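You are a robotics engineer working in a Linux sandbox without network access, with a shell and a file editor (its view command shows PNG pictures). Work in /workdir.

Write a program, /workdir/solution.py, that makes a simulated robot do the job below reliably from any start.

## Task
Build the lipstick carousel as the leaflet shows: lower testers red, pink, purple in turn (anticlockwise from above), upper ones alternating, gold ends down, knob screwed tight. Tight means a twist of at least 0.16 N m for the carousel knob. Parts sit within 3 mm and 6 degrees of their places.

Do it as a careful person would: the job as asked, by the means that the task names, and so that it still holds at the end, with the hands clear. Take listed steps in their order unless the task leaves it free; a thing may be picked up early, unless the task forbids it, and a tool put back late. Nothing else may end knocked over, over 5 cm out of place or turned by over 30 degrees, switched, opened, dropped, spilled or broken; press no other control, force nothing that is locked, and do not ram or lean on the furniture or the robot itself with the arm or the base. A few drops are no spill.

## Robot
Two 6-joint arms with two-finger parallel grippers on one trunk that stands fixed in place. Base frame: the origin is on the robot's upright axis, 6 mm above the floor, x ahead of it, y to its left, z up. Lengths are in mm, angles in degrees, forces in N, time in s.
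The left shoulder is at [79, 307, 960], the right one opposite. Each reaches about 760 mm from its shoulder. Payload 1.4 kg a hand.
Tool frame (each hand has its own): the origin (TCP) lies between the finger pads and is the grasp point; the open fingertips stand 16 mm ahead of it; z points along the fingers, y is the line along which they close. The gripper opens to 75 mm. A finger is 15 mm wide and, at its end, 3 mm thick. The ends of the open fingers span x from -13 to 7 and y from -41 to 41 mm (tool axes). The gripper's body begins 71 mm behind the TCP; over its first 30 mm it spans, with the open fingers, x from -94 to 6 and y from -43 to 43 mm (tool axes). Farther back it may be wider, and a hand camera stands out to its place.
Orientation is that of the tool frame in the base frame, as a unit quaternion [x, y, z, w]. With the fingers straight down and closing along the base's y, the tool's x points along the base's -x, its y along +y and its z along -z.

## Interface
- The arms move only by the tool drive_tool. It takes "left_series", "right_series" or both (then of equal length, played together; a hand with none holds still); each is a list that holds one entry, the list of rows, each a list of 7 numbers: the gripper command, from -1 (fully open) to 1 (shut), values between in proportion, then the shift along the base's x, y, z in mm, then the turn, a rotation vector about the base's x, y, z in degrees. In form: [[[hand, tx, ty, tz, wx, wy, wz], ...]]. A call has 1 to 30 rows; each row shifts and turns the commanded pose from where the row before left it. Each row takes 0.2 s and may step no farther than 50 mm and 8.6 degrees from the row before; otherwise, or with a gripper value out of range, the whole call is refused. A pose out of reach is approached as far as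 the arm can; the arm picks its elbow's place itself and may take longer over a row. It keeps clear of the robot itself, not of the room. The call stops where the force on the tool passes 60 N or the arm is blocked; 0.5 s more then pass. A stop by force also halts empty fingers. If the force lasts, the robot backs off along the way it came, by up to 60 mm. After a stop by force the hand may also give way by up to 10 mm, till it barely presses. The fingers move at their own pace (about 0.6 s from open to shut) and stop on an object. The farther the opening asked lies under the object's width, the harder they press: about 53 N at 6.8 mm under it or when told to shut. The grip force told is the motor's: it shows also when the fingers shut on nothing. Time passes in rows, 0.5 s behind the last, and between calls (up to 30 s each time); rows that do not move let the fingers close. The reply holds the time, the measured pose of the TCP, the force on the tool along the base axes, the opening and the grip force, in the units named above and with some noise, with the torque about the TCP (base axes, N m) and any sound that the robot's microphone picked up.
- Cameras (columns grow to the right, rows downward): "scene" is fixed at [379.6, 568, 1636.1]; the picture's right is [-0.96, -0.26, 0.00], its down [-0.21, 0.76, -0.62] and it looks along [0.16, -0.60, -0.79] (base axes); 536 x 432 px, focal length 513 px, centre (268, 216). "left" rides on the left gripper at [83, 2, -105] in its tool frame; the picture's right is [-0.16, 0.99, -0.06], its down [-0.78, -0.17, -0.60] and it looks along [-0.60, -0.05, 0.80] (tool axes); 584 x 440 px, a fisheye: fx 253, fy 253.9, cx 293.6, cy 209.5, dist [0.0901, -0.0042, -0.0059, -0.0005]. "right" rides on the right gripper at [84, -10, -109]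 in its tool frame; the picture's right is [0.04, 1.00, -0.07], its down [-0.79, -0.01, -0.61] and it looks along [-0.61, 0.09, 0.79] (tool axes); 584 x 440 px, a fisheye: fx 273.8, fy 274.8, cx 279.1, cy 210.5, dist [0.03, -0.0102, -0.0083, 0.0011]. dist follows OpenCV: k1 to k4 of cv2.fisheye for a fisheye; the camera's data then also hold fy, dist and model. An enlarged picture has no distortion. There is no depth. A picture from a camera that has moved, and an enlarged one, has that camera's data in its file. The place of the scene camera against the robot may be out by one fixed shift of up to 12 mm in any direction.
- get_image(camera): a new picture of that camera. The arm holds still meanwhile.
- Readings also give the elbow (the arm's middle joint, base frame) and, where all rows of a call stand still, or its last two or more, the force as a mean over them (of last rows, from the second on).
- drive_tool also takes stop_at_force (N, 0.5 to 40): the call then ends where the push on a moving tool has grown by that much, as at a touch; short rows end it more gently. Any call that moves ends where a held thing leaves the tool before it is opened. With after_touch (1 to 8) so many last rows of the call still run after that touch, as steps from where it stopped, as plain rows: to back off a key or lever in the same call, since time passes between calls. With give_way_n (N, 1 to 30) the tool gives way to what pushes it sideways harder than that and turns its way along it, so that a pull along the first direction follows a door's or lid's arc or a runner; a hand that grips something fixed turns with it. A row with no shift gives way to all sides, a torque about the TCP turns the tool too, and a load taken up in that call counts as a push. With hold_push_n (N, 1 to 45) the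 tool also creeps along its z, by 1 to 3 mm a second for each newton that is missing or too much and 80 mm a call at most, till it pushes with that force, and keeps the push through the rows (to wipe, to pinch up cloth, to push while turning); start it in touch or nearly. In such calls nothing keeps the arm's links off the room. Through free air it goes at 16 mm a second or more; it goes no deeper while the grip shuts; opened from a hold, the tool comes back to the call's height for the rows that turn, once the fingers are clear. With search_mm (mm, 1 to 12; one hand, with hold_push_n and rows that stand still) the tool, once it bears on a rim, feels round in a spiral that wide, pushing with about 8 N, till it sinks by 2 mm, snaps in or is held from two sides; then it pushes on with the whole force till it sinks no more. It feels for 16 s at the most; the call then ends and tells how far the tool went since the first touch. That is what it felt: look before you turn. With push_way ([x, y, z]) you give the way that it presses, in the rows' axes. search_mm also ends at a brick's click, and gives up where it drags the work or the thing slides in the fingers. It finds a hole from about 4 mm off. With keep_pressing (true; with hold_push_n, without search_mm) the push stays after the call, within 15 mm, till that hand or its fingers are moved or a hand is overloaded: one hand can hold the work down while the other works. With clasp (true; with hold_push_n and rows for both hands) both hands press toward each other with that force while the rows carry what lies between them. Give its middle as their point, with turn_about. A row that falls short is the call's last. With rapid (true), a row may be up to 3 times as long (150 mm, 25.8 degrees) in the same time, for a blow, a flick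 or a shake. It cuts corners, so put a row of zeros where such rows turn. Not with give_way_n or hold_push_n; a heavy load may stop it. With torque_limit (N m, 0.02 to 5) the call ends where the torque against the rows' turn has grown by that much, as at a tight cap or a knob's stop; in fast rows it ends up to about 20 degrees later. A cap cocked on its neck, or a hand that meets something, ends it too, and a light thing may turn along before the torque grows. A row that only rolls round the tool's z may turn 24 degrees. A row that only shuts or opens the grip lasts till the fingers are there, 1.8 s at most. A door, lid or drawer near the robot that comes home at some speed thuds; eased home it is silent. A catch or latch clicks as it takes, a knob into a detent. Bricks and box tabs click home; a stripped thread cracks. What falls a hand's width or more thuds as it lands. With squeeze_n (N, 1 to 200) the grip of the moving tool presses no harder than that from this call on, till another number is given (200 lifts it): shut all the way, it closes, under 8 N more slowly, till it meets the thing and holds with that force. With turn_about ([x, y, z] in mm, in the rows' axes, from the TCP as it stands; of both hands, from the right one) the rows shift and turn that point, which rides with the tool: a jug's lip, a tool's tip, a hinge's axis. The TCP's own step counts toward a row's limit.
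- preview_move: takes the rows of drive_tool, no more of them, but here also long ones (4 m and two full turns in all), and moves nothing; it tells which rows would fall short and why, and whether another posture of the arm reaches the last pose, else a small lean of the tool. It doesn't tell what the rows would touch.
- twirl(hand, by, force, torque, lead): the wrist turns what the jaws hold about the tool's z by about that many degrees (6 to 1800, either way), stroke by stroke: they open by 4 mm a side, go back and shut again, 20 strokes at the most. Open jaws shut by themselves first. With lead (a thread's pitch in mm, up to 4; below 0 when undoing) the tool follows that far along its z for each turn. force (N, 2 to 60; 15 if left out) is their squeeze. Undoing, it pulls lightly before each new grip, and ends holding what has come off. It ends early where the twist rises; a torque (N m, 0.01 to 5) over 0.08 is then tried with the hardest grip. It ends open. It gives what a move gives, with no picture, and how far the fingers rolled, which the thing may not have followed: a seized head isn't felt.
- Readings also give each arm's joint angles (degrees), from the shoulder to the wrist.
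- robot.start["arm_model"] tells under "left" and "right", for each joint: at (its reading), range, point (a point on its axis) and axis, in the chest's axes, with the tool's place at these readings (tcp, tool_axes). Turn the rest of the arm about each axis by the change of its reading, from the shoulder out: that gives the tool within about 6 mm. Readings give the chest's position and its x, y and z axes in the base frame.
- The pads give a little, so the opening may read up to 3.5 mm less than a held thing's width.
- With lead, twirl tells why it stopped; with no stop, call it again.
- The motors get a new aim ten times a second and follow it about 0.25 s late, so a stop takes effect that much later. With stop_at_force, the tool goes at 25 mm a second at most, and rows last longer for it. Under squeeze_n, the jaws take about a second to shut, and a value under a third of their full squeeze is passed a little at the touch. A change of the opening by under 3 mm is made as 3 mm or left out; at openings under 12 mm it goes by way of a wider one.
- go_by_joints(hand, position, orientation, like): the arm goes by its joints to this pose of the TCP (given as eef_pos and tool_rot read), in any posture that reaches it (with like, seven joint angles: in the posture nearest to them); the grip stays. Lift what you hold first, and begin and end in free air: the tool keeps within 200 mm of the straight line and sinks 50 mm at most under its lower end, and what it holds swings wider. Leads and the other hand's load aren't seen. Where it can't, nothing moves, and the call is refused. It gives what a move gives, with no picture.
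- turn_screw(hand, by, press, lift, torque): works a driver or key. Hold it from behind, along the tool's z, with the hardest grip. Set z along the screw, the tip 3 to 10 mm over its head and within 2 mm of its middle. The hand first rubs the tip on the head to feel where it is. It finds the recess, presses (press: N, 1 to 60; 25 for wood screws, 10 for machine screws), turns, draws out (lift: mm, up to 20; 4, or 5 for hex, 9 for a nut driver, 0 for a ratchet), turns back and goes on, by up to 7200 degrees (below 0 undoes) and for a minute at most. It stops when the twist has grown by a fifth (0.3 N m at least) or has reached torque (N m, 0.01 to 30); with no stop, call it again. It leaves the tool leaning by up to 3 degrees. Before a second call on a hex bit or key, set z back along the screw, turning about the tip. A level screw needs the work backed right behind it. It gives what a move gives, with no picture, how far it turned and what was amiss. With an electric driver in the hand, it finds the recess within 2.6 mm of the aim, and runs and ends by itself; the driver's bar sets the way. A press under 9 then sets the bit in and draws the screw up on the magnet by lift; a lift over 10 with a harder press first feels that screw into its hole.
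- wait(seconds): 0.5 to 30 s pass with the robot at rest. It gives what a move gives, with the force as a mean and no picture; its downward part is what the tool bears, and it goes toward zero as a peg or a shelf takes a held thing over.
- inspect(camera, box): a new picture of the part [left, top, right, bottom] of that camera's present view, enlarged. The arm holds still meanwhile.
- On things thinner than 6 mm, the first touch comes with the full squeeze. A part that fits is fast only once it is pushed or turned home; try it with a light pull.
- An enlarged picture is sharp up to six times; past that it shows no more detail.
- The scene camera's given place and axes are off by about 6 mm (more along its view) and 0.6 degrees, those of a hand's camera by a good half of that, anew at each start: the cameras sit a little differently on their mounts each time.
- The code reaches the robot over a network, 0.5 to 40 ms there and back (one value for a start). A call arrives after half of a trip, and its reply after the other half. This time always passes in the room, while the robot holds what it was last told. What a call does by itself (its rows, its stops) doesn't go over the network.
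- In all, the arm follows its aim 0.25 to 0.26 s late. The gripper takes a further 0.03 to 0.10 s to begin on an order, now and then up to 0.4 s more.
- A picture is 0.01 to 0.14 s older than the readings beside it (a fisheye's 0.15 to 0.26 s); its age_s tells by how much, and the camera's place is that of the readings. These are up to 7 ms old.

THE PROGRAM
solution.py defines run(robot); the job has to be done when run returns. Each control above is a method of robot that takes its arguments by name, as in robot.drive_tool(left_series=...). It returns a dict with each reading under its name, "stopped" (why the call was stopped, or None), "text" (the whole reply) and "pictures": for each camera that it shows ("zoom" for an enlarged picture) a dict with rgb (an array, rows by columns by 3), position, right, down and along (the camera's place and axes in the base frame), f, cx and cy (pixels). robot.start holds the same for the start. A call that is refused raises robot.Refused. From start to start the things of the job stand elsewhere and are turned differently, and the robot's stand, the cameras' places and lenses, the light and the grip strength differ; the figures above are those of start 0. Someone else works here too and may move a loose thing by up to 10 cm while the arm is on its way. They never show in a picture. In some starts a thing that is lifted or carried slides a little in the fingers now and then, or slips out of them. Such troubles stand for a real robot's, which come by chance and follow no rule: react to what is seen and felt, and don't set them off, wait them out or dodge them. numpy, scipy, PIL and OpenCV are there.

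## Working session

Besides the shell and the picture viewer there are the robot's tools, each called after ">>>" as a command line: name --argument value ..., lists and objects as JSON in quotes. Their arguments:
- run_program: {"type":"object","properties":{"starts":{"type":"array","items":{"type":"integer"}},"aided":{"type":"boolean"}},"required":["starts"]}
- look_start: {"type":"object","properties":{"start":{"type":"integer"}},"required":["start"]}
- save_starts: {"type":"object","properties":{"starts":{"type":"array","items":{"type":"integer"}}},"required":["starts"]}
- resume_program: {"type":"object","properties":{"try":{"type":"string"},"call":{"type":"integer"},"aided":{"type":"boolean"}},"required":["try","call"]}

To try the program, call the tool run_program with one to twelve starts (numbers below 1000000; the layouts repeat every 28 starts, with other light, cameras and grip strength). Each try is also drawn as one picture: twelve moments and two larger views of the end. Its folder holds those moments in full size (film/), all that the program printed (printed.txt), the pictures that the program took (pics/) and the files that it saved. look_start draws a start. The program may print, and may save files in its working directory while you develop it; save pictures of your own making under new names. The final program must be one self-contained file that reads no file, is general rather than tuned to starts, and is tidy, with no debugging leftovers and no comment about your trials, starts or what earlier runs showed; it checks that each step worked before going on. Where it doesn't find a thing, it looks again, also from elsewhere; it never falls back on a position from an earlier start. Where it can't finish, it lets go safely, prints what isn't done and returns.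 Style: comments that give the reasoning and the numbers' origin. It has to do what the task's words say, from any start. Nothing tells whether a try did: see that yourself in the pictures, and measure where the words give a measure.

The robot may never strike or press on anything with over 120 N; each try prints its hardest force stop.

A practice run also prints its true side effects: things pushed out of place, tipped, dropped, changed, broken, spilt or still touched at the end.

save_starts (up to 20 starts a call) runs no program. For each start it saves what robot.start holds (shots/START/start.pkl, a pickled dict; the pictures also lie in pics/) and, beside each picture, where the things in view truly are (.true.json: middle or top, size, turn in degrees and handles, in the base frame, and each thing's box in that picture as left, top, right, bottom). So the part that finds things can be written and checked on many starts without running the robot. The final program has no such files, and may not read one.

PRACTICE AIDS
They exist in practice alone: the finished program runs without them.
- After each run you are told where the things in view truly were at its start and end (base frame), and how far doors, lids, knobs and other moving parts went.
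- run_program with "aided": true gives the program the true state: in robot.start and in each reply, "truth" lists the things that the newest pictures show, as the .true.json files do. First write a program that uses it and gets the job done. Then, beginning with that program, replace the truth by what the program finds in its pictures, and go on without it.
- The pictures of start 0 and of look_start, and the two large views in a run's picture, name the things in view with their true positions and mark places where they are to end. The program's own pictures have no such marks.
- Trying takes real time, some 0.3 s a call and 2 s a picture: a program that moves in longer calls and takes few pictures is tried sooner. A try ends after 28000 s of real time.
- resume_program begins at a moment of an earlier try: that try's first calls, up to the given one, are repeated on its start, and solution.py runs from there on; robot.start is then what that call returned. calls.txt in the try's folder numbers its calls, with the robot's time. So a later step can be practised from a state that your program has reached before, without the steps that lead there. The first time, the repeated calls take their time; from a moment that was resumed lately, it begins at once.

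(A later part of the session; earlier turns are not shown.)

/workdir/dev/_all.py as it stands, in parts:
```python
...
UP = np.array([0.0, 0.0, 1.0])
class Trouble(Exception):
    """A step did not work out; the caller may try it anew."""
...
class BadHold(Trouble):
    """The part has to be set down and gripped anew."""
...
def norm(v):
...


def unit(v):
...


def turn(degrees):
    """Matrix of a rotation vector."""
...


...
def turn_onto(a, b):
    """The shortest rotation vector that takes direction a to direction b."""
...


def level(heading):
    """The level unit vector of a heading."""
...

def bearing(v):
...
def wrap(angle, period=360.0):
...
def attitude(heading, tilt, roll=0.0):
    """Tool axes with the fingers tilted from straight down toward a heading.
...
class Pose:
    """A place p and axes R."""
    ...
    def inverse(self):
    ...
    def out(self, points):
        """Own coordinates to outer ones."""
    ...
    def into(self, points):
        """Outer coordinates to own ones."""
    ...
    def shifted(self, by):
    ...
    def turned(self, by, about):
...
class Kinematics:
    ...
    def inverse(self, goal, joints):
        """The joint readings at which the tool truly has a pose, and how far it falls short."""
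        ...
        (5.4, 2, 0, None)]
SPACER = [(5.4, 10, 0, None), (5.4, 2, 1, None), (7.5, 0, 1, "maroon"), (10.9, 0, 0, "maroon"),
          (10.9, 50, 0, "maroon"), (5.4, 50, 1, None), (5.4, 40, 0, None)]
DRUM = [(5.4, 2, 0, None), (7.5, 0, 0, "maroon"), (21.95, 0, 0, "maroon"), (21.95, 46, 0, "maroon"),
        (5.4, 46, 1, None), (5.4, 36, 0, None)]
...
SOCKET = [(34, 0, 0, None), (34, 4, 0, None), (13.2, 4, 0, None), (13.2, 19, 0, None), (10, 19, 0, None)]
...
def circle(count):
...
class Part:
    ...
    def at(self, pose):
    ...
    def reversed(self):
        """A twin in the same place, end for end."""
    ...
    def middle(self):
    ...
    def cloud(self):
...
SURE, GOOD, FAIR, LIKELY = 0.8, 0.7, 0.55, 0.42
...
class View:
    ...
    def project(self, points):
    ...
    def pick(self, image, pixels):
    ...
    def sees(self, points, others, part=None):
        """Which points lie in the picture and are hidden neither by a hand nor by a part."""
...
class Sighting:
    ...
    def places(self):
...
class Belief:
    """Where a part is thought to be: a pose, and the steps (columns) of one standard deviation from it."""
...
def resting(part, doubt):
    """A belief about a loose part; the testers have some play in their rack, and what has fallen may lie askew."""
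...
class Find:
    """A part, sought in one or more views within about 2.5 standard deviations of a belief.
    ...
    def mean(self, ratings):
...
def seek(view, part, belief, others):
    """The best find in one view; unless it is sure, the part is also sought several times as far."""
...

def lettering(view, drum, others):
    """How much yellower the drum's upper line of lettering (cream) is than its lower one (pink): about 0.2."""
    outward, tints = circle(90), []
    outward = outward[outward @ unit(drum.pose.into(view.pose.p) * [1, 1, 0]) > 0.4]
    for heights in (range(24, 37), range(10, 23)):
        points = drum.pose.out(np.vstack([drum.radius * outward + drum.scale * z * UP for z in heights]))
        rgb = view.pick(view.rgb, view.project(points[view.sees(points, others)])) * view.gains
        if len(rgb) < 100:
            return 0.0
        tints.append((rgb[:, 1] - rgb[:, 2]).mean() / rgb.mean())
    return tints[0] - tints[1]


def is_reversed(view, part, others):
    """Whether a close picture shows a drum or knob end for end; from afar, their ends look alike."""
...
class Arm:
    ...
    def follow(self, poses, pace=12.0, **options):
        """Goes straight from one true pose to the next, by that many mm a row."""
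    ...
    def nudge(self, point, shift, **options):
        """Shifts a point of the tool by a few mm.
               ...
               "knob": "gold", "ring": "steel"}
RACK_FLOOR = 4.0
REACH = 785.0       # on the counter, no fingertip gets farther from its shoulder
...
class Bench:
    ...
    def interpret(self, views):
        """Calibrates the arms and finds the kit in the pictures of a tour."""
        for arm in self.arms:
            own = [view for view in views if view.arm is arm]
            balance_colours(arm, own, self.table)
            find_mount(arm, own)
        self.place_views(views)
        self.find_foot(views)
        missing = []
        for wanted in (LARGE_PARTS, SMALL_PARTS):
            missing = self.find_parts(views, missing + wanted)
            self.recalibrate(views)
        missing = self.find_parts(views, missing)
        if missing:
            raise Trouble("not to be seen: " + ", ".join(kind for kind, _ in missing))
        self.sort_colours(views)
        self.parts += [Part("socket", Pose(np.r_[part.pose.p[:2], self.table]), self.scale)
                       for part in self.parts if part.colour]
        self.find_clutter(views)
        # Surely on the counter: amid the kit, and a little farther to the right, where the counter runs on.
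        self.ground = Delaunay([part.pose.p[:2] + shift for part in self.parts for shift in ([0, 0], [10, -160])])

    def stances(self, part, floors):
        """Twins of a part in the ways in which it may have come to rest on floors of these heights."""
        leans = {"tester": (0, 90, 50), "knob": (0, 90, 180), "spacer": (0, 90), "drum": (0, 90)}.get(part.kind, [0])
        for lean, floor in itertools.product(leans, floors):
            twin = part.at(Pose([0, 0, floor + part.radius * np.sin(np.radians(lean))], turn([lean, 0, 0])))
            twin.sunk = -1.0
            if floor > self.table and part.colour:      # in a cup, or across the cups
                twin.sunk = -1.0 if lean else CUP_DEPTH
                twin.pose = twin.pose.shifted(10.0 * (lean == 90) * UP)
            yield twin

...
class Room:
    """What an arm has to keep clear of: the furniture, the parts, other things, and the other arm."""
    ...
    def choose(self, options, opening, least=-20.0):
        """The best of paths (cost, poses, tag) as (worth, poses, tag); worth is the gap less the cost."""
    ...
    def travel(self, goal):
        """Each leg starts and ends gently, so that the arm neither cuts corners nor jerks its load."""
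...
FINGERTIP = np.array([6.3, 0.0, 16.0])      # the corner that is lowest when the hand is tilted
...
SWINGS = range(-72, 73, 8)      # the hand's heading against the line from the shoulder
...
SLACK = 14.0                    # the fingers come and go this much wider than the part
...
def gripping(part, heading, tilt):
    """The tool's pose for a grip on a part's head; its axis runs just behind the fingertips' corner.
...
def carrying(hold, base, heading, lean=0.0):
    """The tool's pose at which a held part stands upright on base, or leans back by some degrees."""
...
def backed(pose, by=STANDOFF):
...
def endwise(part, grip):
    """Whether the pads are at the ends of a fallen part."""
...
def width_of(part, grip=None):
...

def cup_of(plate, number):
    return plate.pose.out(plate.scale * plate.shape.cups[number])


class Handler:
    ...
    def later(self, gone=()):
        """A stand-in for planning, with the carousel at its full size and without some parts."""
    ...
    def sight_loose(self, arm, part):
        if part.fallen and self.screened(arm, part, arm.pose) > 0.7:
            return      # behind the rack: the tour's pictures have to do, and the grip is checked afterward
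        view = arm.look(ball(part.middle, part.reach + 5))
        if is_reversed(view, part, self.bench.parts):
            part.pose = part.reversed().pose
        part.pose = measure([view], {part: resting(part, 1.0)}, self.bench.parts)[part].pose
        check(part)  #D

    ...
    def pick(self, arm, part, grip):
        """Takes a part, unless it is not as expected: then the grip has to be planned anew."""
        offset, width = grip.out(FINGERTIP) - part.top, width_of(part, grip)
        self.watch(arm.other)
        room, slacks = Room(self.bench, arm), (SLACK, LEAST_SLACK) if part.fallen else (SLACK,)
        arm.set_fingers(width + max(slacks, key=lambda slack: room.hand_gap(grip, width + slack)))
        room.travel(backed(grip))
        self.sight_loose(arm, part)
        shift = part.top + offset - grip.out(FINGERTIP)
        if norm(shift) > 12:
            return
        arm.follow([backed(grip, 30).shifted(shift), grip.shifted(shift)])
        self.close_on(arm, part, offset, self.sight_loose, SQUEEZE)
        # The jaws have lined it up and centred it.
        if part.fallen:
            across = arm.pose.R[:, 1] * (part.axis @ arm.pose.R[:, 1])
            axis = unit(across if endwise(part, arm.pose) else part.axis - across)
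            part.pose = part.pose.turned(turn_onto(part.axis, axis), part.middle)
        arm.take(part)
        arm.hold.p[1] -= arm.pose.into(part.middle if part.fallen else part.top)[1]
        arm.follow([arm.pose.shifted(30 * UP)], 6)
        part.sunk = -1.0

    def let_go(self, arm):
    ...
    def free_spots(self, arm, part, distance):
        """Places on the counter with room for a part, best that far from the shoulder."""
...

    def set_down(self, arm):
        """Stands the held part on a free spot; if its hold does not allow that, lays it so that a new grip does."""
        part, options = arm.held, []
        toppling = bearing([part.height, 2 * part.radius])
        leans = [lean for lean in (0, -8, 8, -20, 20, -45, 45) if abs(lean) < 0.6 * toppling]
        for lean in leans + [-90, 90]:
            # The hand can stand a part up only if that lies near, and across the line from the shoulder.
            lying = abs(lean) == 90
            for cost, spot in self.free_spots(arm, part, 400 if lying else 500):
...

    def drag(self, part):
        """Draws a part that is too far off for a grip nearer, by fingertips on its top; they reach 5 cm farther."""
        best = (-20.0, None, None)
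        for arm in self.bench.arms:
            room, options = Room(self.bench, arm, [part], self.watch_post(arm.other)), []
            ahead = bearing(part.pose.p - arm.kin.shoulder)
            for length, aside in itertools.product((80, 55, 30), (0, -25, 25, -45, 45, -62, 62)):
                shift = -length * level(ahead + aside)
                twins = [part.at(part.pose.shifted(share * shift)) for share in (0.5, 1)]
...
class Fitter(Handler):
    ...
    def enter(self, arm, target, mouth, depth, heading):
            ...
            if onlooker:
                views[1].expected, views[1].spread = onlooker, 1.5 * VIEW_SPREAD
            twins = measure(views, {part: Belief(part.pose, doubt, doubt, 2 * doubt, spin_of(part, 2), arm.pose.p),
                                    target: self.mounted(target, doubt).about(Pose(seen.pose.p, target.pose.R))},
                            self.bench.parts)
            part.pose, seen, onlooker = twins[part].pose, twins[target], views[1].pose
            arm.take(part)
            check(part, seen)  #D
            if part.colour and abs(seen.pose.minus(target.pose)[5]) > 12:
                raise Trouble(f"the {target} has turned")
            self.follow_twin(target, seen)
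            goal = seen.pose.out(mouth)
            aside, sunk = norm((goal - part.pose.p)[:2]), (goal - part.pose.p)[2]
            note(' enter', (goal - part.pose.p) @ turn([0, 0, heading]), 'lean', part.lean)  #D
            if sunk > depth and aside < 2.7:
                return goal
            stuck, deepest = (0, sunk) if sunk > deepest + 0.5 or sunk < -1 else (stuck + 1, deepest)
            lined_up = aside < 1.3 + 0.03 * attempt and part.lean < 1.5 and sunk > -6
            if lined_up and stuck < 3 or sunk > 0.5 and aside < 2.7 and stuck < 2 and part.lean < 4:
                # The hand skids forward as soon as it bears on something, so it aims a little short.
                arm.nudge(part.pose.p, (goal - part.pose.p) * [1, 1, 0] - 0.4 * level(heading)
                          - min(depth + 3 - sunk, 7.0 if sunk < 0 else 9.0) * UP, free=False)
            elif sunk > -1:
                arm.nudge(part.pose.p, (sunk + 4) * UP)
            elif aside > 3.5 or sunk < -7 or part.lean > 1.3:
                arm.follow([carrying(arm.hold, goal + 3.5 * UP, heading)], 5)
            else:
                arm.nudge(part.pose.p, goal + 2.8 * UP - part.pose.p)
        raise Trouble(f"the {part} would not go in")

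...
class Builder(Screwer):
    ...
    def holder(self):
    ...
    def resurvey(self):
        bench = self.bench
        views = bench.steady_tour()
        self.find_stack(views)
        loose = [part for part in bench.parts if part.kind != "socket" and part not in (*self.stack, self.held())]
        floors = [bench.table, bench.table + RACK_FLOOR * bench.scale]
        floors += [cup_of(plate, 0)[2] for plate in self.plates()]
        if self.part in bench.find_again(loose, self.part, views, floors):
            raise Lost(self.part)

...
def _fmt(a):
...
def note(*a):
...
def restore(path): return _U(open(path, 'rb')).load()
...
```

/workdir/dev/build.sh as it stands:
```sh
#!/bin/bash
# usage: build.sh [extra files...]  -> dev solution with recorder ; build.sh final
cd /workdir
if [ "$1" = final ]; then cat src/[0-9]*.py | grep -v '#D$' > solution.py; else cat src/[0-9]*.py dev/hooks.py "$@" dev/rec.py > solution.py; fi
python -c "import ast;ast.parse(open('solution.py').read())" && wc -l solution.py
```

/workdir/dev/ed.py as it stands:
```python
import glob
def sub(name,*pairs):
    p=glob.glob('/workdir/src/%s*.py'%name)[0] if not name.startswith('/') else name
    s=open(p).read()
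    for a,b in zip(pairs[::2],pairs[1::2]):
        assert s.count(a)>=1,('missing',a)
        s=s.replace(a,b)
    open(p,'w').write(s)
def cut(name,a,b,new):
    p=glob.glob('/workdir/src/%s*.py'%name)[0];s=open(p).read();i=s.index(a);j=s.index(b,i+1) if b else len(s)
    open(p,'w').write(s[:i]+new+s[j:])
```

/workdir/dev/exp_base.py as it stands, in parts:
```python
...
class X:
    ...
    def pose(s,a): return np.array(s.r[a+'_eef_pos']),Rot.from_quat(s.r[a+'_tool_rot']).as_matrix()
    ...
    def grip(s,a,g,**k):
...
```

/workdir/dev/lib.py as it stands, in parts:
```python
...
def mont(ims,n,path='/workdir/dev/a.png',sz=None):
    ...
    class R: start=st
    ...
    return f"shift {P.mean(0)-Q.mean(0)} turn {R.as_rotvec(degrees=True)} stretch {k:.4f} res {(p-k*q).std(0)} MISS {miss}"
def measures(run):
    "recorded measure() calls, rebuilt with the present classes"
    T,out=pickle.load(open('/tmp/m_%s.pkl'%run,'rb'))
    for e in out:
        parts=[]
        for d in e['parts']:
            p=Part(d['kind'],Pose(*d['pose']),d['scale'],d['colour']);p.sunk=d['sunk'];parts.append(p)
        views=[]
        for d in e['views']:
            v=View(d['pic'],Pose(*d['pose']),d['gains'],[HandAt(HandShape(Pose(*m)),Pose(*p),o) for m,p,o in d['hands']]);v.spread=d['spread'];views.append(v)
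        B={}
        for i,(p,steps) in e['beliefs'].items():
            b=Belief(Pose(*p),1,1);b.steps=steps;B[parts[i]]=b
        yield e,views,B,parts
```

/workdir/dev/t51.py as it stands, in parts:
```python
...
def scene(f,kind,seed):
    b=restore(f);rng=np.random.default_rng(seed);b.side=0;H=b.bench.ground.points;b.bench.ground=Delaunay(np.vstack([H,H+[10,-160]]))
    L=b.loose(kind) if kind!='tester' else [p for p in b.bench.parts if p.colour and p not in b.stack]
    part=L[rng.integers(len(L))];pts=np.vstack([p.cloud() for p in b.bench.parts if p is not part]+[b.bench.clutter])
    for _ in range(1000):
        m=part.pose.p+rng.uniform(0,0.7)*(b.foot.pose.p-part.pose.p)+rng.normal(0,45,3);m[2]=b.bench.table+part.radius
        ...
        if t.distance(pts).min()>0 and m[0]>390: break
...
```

View /workdir/dev/a.png

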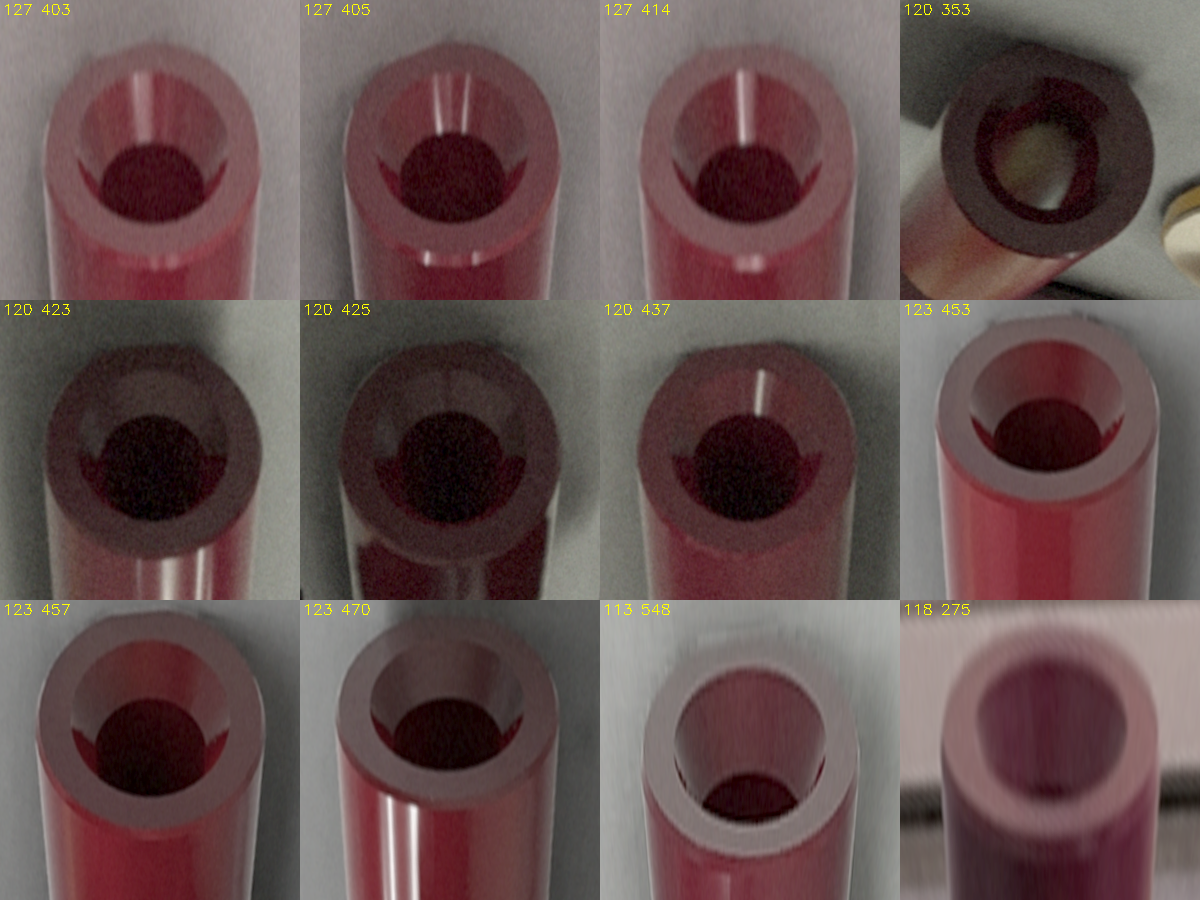

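```bash
cd /workdir; cat > dev/t59.py <<'E'
from lib import *
import collections
for f in ('040_start118/ck_674.pkl','040_start127/ck_1225.pkl'):
    b=restore('/workdir/runs/'+f);arm=b.holder();p=arm.held
    print(f,arm.side,S._fmt(arm.pose),p.axis,arm.hold.R[:,2],arm.hold.p,b.foot.pose.p)
    print([tuple(s[1][:2].astype(int).tolist()) for s in b.free_spots(arm,p,400)], len(b.bench.clutter), b.bench.clutter[:,:2].min(0), b.bench.clutter[:,:2].max(0))
    im=np.full((500,1100,3),255,np.uint8);T=lambda q:(int(550-q[1]),int(800-q[0]))
    for q in b.bench.clutter: cv2.circle(im,T(q),2,(0,0,255),-1)
    for x in b.bench.parts:
        for q in x.cloud()[::3]: cv2.circle(im,T(q),1,(0,0,0),-1)
    cv2.polylines(im,[cv2.convexHull(np.int32([T(q) for q in b.bench.ground.points]))],True,(0,200,0))
    for s in b.free_spots(arm,p,400): cv2.circle(im,T(s[1]),3,(255,0,0),-1)
    o=globals().setdefault('O',[]);o.append(im)
mont(o,1)
E
python dev/t59.py
```

```text
040_start118/ck_674.pkl right <[ 608.1 -113.6  810. ] h40.5 t19.4> [-0.75 -0.66  0.02] [ 0.94 -0.02 -0.35] [-22.86   0.71  19.  ] [537.37  42.45 749.03]
[(620, -100), (620, -80), (640, -140), (640, -120), (640, -160), (620, -120), (640, -100), (660, -160), (640, -80), (660, -140), (600, -80), (460, 180), (660, -120), (640, -180), (460, 160), (620, -140), (660, -100), (640, -60), (480, 180), (600, -100), (660, -80), (460, 200), (660, -60), (480, 200), (660, -40)] 86 [ 556. -404.] [634. 124.]
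040_start127/ck_1225.pkl right <[ 530.4 -152.5  793.7] h-22.5 t44.4> [-0.01 -0.   -1.  ] [ 0.71 -0.    0.71] [-4.15 -0.05  4.08] [499.19  31.52 747.04]
[(440, -420), (440, -400), (460, -380), (440, -380), (460, -400), (460, -420), (480, -380), (480, -400), (480, -420), (500, -380), (500, -400), (500, -420), (440, -360), (460, -360), (500, -360), (480, -360), (580, -260), (580, -240), (560, -280), (440, -340), (600, -260), (600, -240), (600, -220), (460, -340), (600, -200)] 1 [ 586. -362.] [ 586. -362.]
```

View /workdir/dev/a.png

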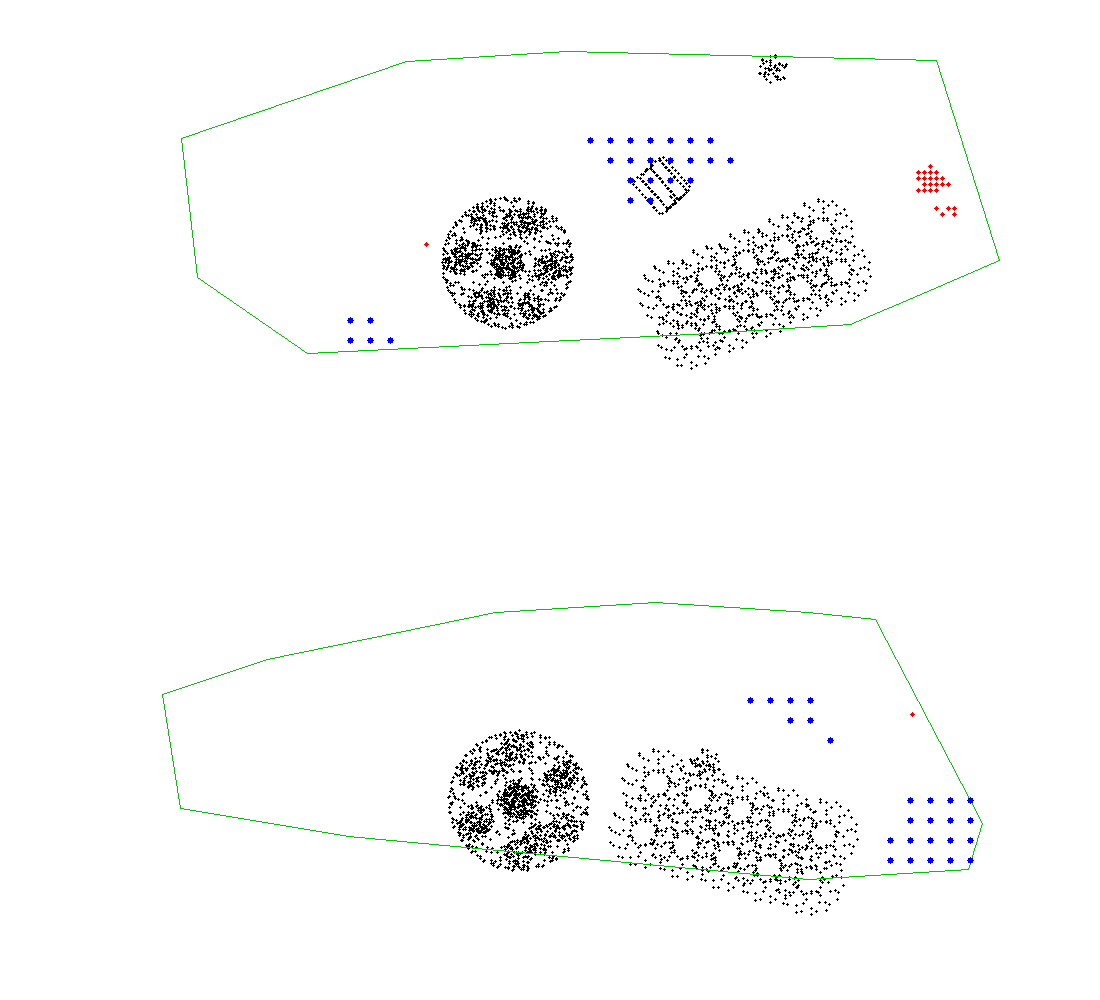

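```bash
cd /workdir; cat > /tmp/e.py <<'E'
import sys;sys.path.insert(0,'dev')
from ed import *
cut('20','SPACER = [','DRUM = [','''SPACER = [(5.4, 10, 0, None), (5.4, 2, 1, None), (7.5, 0, 0, "maroon"), (10.9, 0, 0, "maroon"), (10.9, 50, 0, "maroon"),
          (7.5, 50, 0, None), (5.4, 48, 1, None), (5.4, 40, 0, None)]
''')
cut('30','def lettering','def measure','''def is_reversed(drum, views, others):
    """Whether the lettering shows the drum end for end: its upper line (cream) is yellower than the lower by 0.2."""
    tints = np.zeros((len(views), 2))
    for view, tint in zip(views, tints):
        outward = circle(90)[circle(90) @ unit(drum.pose.into(view.pose.p) * [1, 1, 0]) > 0.4]
        lines = [drum.pose.out(np.vstack([drum.radius * outward + drum.scale * z * UP for z in heights]))
                 for heights in (range(24, 37), range(10, 23))]
        lines = [view.pick(view.rgb, view.project(line[view.sees(line, others)])) * view.gains for line in lines]
        if min(map(len, lines)) > 100:
            tint[:] = [(rgb[:, 1] - rgb[:, 2]).mean() / rgb.mean() for rgb in lines]
    note(' lettering', -np.diff(tints))  #D
    return np.diff(tints).sum() > 0.07


def true_stance(view, part, others):
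    """The pose of a drum, knob or spacer as a close picture shows it; from afar, all their sides look alike."""
    pose, least = part.pose, max(seek(view, part, resting(part, 1.0), others).score + 0.07, GOOD)
    note(' stance', part, part.lean, least)  #D
    for axes in [np.eye(3), turn([180, 0, 0]), *(turn(90 * across) for across in circle(12))]:
        if part.kind == "knob" or axes[:, 2] @ part.axis > -0.3:        # a tube's outline is the same both ways
            start = Pose(part.middle - axes[:, 2] * part.height / 2, axes)
            rough = Find([view], part, Belief(start, 4, 3, 8.5 - 8 * abs(axes[2, 2]), 0, part.middle), others).part
            find = Find([view], part, resting(rough, 1.0), others)
            if find.score > least and abs(wrap(find.part.lean, 90)) < 10:
                pose, least = find.part.pose, find.score
                note('  rather', find.part.axis, find.score)  #D
    twin = part.at(pose)
    if part.kind == "drum":
        seen = seek(view, part, resting(twin, 1.0), others).part
        twin = twin.reversed() if is_reversed(seen, [view], [other for other in others if other is not part]) else twin
    return twin.pose


''')
sub('80','''        if is_reversed(view, part, self.bench.parts):
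            part.pose = part.reversed().pose
''','''        if part.kind in ("drum", "knob", "spacer"):
            part.pose = true_stance(view, part, self.bench.parts)
''','''        offset, width = grip.out(FINGERTIP) - part.top, width_of(part, grip)''','''        offset, width, axis = grip.out(FINGERTIP) - part.top, width_of(part, grip), part.axis''',
'if norm(shift) > 12:','if norm(shift) > 12 or axis @ part.axis < 0.94:',
'''            if part.colour and abs(seen''','''            if part.kind == "drum" and is_reversed(part, views, self.stack):
                arm.hold = arm.pose.inverse() @ part.reversed().pose
                raise BadHold("the drum is upside down")
            if part.colour and abs(seen''')
cut('80','    def set_down','    def drag','''    def way_down(self, arm, spot, swing, lean):
        """The path on which a held part is put on a spot with that lean, and the part as it is then."""
        part, heading = arm.held, bearing(spot - arm.kin.shoulder) + swing
        pose = carrying(arm.hold, spot, heading, lean)
        if abs(lean) > 60 and endwise(part, arm.pose):
            pose = Pose(spot, attitude(heading - 90, 30))
        there = part.at(pose @ arm.hold)
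        pose = pose.shifted(spot - np.r_[there.middle[:2], there.cloud()[:, 2].min()])
        return [pose.shifted(25 * UP), pose, backed(pose)], part.at(pose @ arm.hold)

    def set_down(self, arm):
        """Stands the held part on a free spot; if its hold does not allow that, lays it so that a new grip does.

        Failing that too, it is put down in any way.  Let go a little askew, it drops onto its foot, side or head.
        """
        part, options = arm.held, []
        toppling = bearing([part.height, 2 * part.radius])
        leans = [lean for lean in (0, -8, 8, -20, 20, -45, 45) if abs(lean) < 0.6 * toppling] + [180]
        for (cost, spot), swing, lean in itertools.product(self.free_spots(arm, part, 500), SWINGS[::3], leans):
            path = self.way_down(arm, spot, swing, lean)[0]
            options.append((cost + 0.03 * abs(swing) + np.sqrt(abs(lean)) + 5 * (lean > 90), path, None))
        # The hand can stand a part up only if that lies near, and across the line from the shoulder.
        spots, swings = self.free_spots(arm, part, 400), (-100, -80, -45, 0, 45, 80, 100)
        leans = (-100, -90, -80, 80, 90, 100) if part.height > part.radius else ()
        for (cost, spot), swing, lean in itertools.product(spots, swings, leans):
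            path, there = self.way_down(arm, spot, swing, lean)
            again = gripping(at_rest(there, self.bench.table), bearing(there.axis), 58)
            cost += 0.05 * abs(abs(swing) - 90) + 0.15 * abs(abs(lean) - 90)
            options += [(cost + 11.5, path, None), (cost + 6.5, path + [backed(again), again], None)]
        poses = Room(self.later().bench, arm).choose(options, width_of(part, arm.pose) + SLACK)[1]
        if not poses:
            raise Trouble(f"there is no room to set the {part} down")
        note('set down', part, poses[1], len(poses))  #D
        Room(self.bench, arm).travel(poses[0])
        arm.follow(poses[1:2], 5, free=False)
        self.let_go(arm)
        part.pose = at_rest(part, self.bench.table).pose

''')
sub('80','''def cup_of(''','''def at_rest(part, floor):
    """A twin of a part that has dropped onto its foot, side or head."""
    axis = UP if part.lean < 60 else -UP if part.lean > 135 else unit(part.axis * [1, 1, 0])
    twin = part.at(part.pose.turned(turn_onto(part.axis, axis), part.middle))
    return twin.at(twin.pose.shifted((floor - twin.cloud()[:, 2].min()) * UP))


def cup_of(''')
cut('60','        self.ground = Delaunay','    def stances','''        places = np.array([part.pose.p[:2] for part in self.parts])
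        self.ground = Delaunay([*places, *(np.vstack([places, places.min(axis=0)]) + [10, -160])])

''')
sub('60','RACK_FLOOR = 4.0','RACK_FLOOR, RACK_TOP = SOCKET[2][1], SOCKET[-1][1]')
sub('90','floors = [bench.table, bench.table + RACK_FLOOR * bench.scale]','floors = [bench.table + height * bench.scale for height in (0, RACK_FLOOR, RACK_TOP)]')
E
python /tmp/e.py; cat > dev/t59.py <<'E'
from lib import *
for f in ('040_start118/ck_674.pkl','040_start127/ck_1225.pkl'):
    b=restore('/workdir/runs/'+f);arm=b.holder();p=arm.held;H=b.bench.ground.points;b.bench.ground=Delaunay(np.vstack([H,H.min(0)+[10,0]]))
    arm.move=lambda *a,**k:1/0;t=time.time()
    try:b.set_down(arm)
    except Exception as e:print(repr(e),time.time()-t)
E
python dev/t59.py; sed -i 's/np.vstack(\[H,H+\[10,-160\]\])/np.vstack([H,H+[10,-160],H.min(0)+[10,-160]])/' dev/t51.py; timeout 550 python dev/t51.py 40 drum knob spacer
```

```text
 set down drum <[ 457.7 -385.8  779.4] h68.7 t20.2> 5
ZeroDivisionError('division by zero') 0.9428091049194336
 set down knob <[ 438.8 -429.8  769.8] h-97.5 t-34.9> 5
ZeroDivisionError('division by zero') 0.959735631942749
drum Counter({'waist': 19, 'head': 10, 'ends': 8, 'drag': 2, 'none': 1}) time 12.162266254425049
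   035_start117/ck_525.pkl 19 [ 676. -106.  758.] 112 [102. -19.] 0.8
knob Counter({'waist': 21, 'ends': 11, 'head': 6, 'none': 2}) time 10.984684228897095
   035_start113/ck_564.pkl 30 [800. -57. 765.] -78 [ 278. -119.] 164.4
   035_start115/ck_540.pkl 32 [ 864. -209.  758.] -113 [ 289. -213.] 239.1
spacer Counter({'waist': 20, 'head': 12, 'ends': 8}) time 17.706525325775146
```

```bash
cd /workdir; n=$(grep -n "would not go in" runs/040_start123/log.txt | head -1 | cut -d: -f1); head -$n runs/040_start123/log.txt | grep " enter \|put \|  move " | tail -62 | cut -c1-150
```

```text
163: put pink tester (33.86 0 0)
164:   move right 14 <[462.2 -33.4 858.3] h33.3 t45.2> miss [0.26 -0.34 0.53 -1.01 -0.18 -0.24] F [-1.20 -0.70 0.60] op 17.00
166:  enter [0.31 4.62 -13.29] lean 0.79
167:   move right 3 <[459.8 -29.4 847.6] h34.1 t45.2> miss [-0.03 -0.07 -0.23 0.42 0.26 0.05] F [0.40 -0.60 0.00] op 17.00
169:  enter [-0.24 -2.21 -2.62] lean 0.52
170:   move right 1 <[460.3 -30.9 847.3] h33.8 t45.2> miss [0.01 -0.01 -0.20 0.28 0.08 0.00] F [0.20 -0.20 -1.10] op 17.00
172:  enter [0.35 -0.85 -1.76] lean 0.30
173:   move right 3 <[461.5 -30.2 842.7] h33.8 t45.4> miss [0.00 0.28 -0.17 0.42 0.23 0.10] F [-1.10 -0.40 1.30] op 17.00
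175:  enter [-1.39 -0.37 1.52] lean 0.62
176:   move right 3 <[461.6 -29.8 841.9] h33.8 t45.5> miss [-0.04 0.67 -0.13 0.24 0.08 -0.10] F [-1.20 -1.40 2.10] op 17.00
178:  enter [-1.27 -0.18 1.54] lean 0.76
179:   move right 3 <[461.8 -29.6 841.8] h33.8 t45.4> miss [0.05 0.68 0.19 -0.38 0.07 -0.00] F [-3.40 -2.40 2.40] op 17.00
181:  enter [-1.29 -0.18 1.54] lean 0.77
182:   move right 3 <[461.9 -29.6 841.8] h33.8 t45.3> miss [-0.01 0.73 0.13 -0.34 0.05 -0.00] F [-1.90 -1.80 3.00] op 17.00
184:  enter [-1.25 -0.17 1.55] lean 0.67
185:   move right 2 <[461.  -30.2 843.4] h33.8 t45.0> miss [0.03 -0.53 0.18 -0.23 -0.01 0.00] F [-0.10 -1.50 -0.70] op 17.00
187:  enter [0.42 -0.36 2.04] lean 0.36
188:   move right 2 <[462.4 -29.3 842.9] h33.9 t45.5> miss [-0.02 0.63 -0.18 0.34 0.10 0.10] F [-1.40 -1.20 1.60] op 17.00
190:  enter [-2.03 -0.14 0.72] lean 0.66
191:   move right 3 <[462.3 -29.3 842.6] h33.9 t45.6> miss [-0.03 0.83 -0.11 0.15 0.05 -0.00] F [-1.90 -0.80 2.80] op 17.00
193:  enter [-1.97 -0.14 0.73] lean 0.70
194:   move right 2 <[461.5 -29.9 846. ] h33.9 t45.5> miss [0.02 -0.14 0.10 -0.30 -0.01 0.00] F [0.20 -1.00 -0.60] op 17.00
196:  enter [0.03 -0.06 -0.39] lean 0.41
197:   move right 2 <[462.1 -29.4 850.7] h33.9 t46.0> miss [0.06 0.07 -0.01 0.26 0.01 -0.00] F [0.20 0.00 -0.80] op 17.00
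199:  enter [-1.35 -0.03 -5.29] lean 0.89
200:   move right 3 <[461.9 -29.6 844. ] h33.9 t45.8> miss [0.04 0.03 -0.35 0.81 -0.00 0.00] F [-0.90 -0.20 0.60] op 16.90
202:  enter [-1.06 0.00 0.86] lean 0.61
203:   move right 3 <[461.7 -29.8 841.6] h33.9 t45.6> miss [-0.08 0.59 -0.05 -0.12 -0.01 0.00] F [-2.60 -0.90 3.30] op 16.90
205:  enter [-1.10 -0.07 1.67] lean 0.71
206:   move right 3 <[461.6 -29.8 841.5] h33.9 t45.6> miss [0.02 0.77 -0.00 -0.21 0.01 0.00] F [-3.40 -1.00 3.60] op 16.90
208:  enter [-1.04 -0.08 1.69] lean 0.71
209:   move right 2 <[461.7 -29.7 841.4] h33.9 t45.5> miss [0.03 0.71 0.14 -0.40 0.04 -0.01] F [-3.40 -2.00 2.40] op 16.90
211:  enter [-1.05 -0.01 1.74] lean 0.65
212:   move right 2 <[461.8 -29.6 841.4] h33.9 t45.5> miss [-0.01 0.76 -0.03 -0.13 0.01 -0.00] F [-2.50 -1.70 3.90] op 16.90
214:  enter [-1.01 0.05 1.77] lean 0.64
215:   move right 2 <[461.7 -29.7 848.3] h33.9 t46.1> miss [0.05 0.21 -0.20 0.31 -0.02 0.00] F [0.40 0.50 0.40] op 16.90
217:  enter [-1.46 -0.15 -2.92] lean 0.88
218:   move right 3 <[461.8 -30.1 842.9] h33.8 t45.9> miss [-0.08 0.16 -0.19 0.51 -0.07 0.00] F [-0.40 -0.70 0.70] op 16.90
220:  enter [-1.37 -0.02 1.60] lean 0.84
221:   move right 3 <[461.6 -29.8 841.7] h33.9 t46.0> miss [-0.02 0.63 -0.16 0.22 0.11 -0.00] F [-1.90 -1.10 2.70] op 16.90
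223:  enter [-1.24 0.23 1.55] lean 0.96
224:   move right 3 <[461.5 -29.7 841.5] h33.9 t46.0> miss [-0.08 0.77 -0.07 -0.06 -0.07 0.00] F [-3.10 -0.60 4.20] op 16.90
226:  enter [-1.22 0.25 1.58] lean 0.97
227:   move right 3 <[461.2 -29.2 841.2] h33.9 t46.1> miss [-0.06 0.75 -0.05 -0.06 -0.08 0.00] F [-2.10 -0.40 2.90] op 16.90
229:  enter [-1.19 0.30 1.63] lean 0.94
230:   move right 2 <[461.4 -28.2 847. ] h34.0 t46.5> miss [-0.10 -0.12 0.17 0.08 -0.06 -0.01] F [1.40 0.50 -0.40] op 16.90
232:  enter [-1.21 -0.02 1.04] lean 1.38
233:   move right 2 <[460.5 -28.5 850.3] h34.1 t46.4> miss [0.05 -0.20 0.08 -0.19 0.08 0.00] F [0.50 -0.20 -0.60] op 16.90
235:  enter [-0.54 -0.46 -4.90] lean 0.96
236:   move right 3 <[462.3 -27.7 845.7] h34.1 t46.6> miss [0.09 0.11 -0.09 0.75 0.02 0.10] F [0.60 0.10 0.10] op 16.90
238:  enter [-2.93 -0.16 -0.73] lean 1.17
239:   move right 2 <[461.5 -28.3 849.1] h34.1 t46.6> miss [-0.00 0.11 0.03 -0.34 0.00 -0.00] F [0.70 1.30 -0.70] op 16.90
241:  enter [-1.71 -0.13 -3.78] lean 1.12
242:   move right 3 <[461.7 -28.6 845.5] h34.0 t46.7> miss [0.03 0.44 -0.35 0.74 -0.08 0.00] F [-1.00 0.40 0.10] op 16.90
244:  enter [-1.88 0.29 -0.54] lean 1.18
245:   move right 3 <[460.8 -29.2 841.7] h34.0 t46.5> miss [-0.11 0.51 -0.35 0.42 -0.08 -0.00] F [-1.90 -1.10 2.90] op 16.90
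247:  enter [-1.16 0.22 1.69] lean 1.22
248:   move right 3 <[460.8 -29.2 841.6] h34.0 t46.5> miss [-0.06 0.74 -0.03 -0.11 -0.07 0.00] F [-1.70 -1.70 2.80] op 16.90
250:  enter [-1.17 0.26 1.71] lean 1.27
251:   move right 3 <[460.7 -29.2 841.4] h34.0 t46.6> miss [-0.03 0.79 -0.16 0.03 -0.16 -0.00] F [-2.90 -1.50 4.50] op 16.90
253:  enter [-1.16 0.27 1.73] lean 1.29
254:   move right 2 <[460.6 -29.3 841. ] h34.0 t46.5> miss [0.09 0.72 -0.01 -0.19 -0.07 -0.00] F [-3.00 -0.80 4.00] op 16.90
```

```bash
cd /workdir; cat > /tmp/e.py <<'E'
import sys;sys.path.insert(0,'dev')
from ed import *
sub('80','''                # The hand skids forward as soon as it bears on something, so it aims a little short.
                arm.nudge(part.pose.p, (goal - part.pose.p) * [1, 1, 0] - 0.4 * level(heading)
''','''                # The hand skids forward as soon as it bears on something, so it aims a little short;
                # and shorter still if the part then sticks on the far chamfer.
                short = 0.4 + stuck * np.clip(1.5 * (part.pose.p - goal) @ level(heading), 0, 2)
                arm.nudge(part.pose.p, (goal - part.pose.p) * [1, 1, 0] - short * level(heading)
''')
E
python /tmp/e.py; dev/build.sh dev/x_drop2.py; rm -f runs/03[0-4]*/rec*.pkl
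```

```text
2744 solution.py
```

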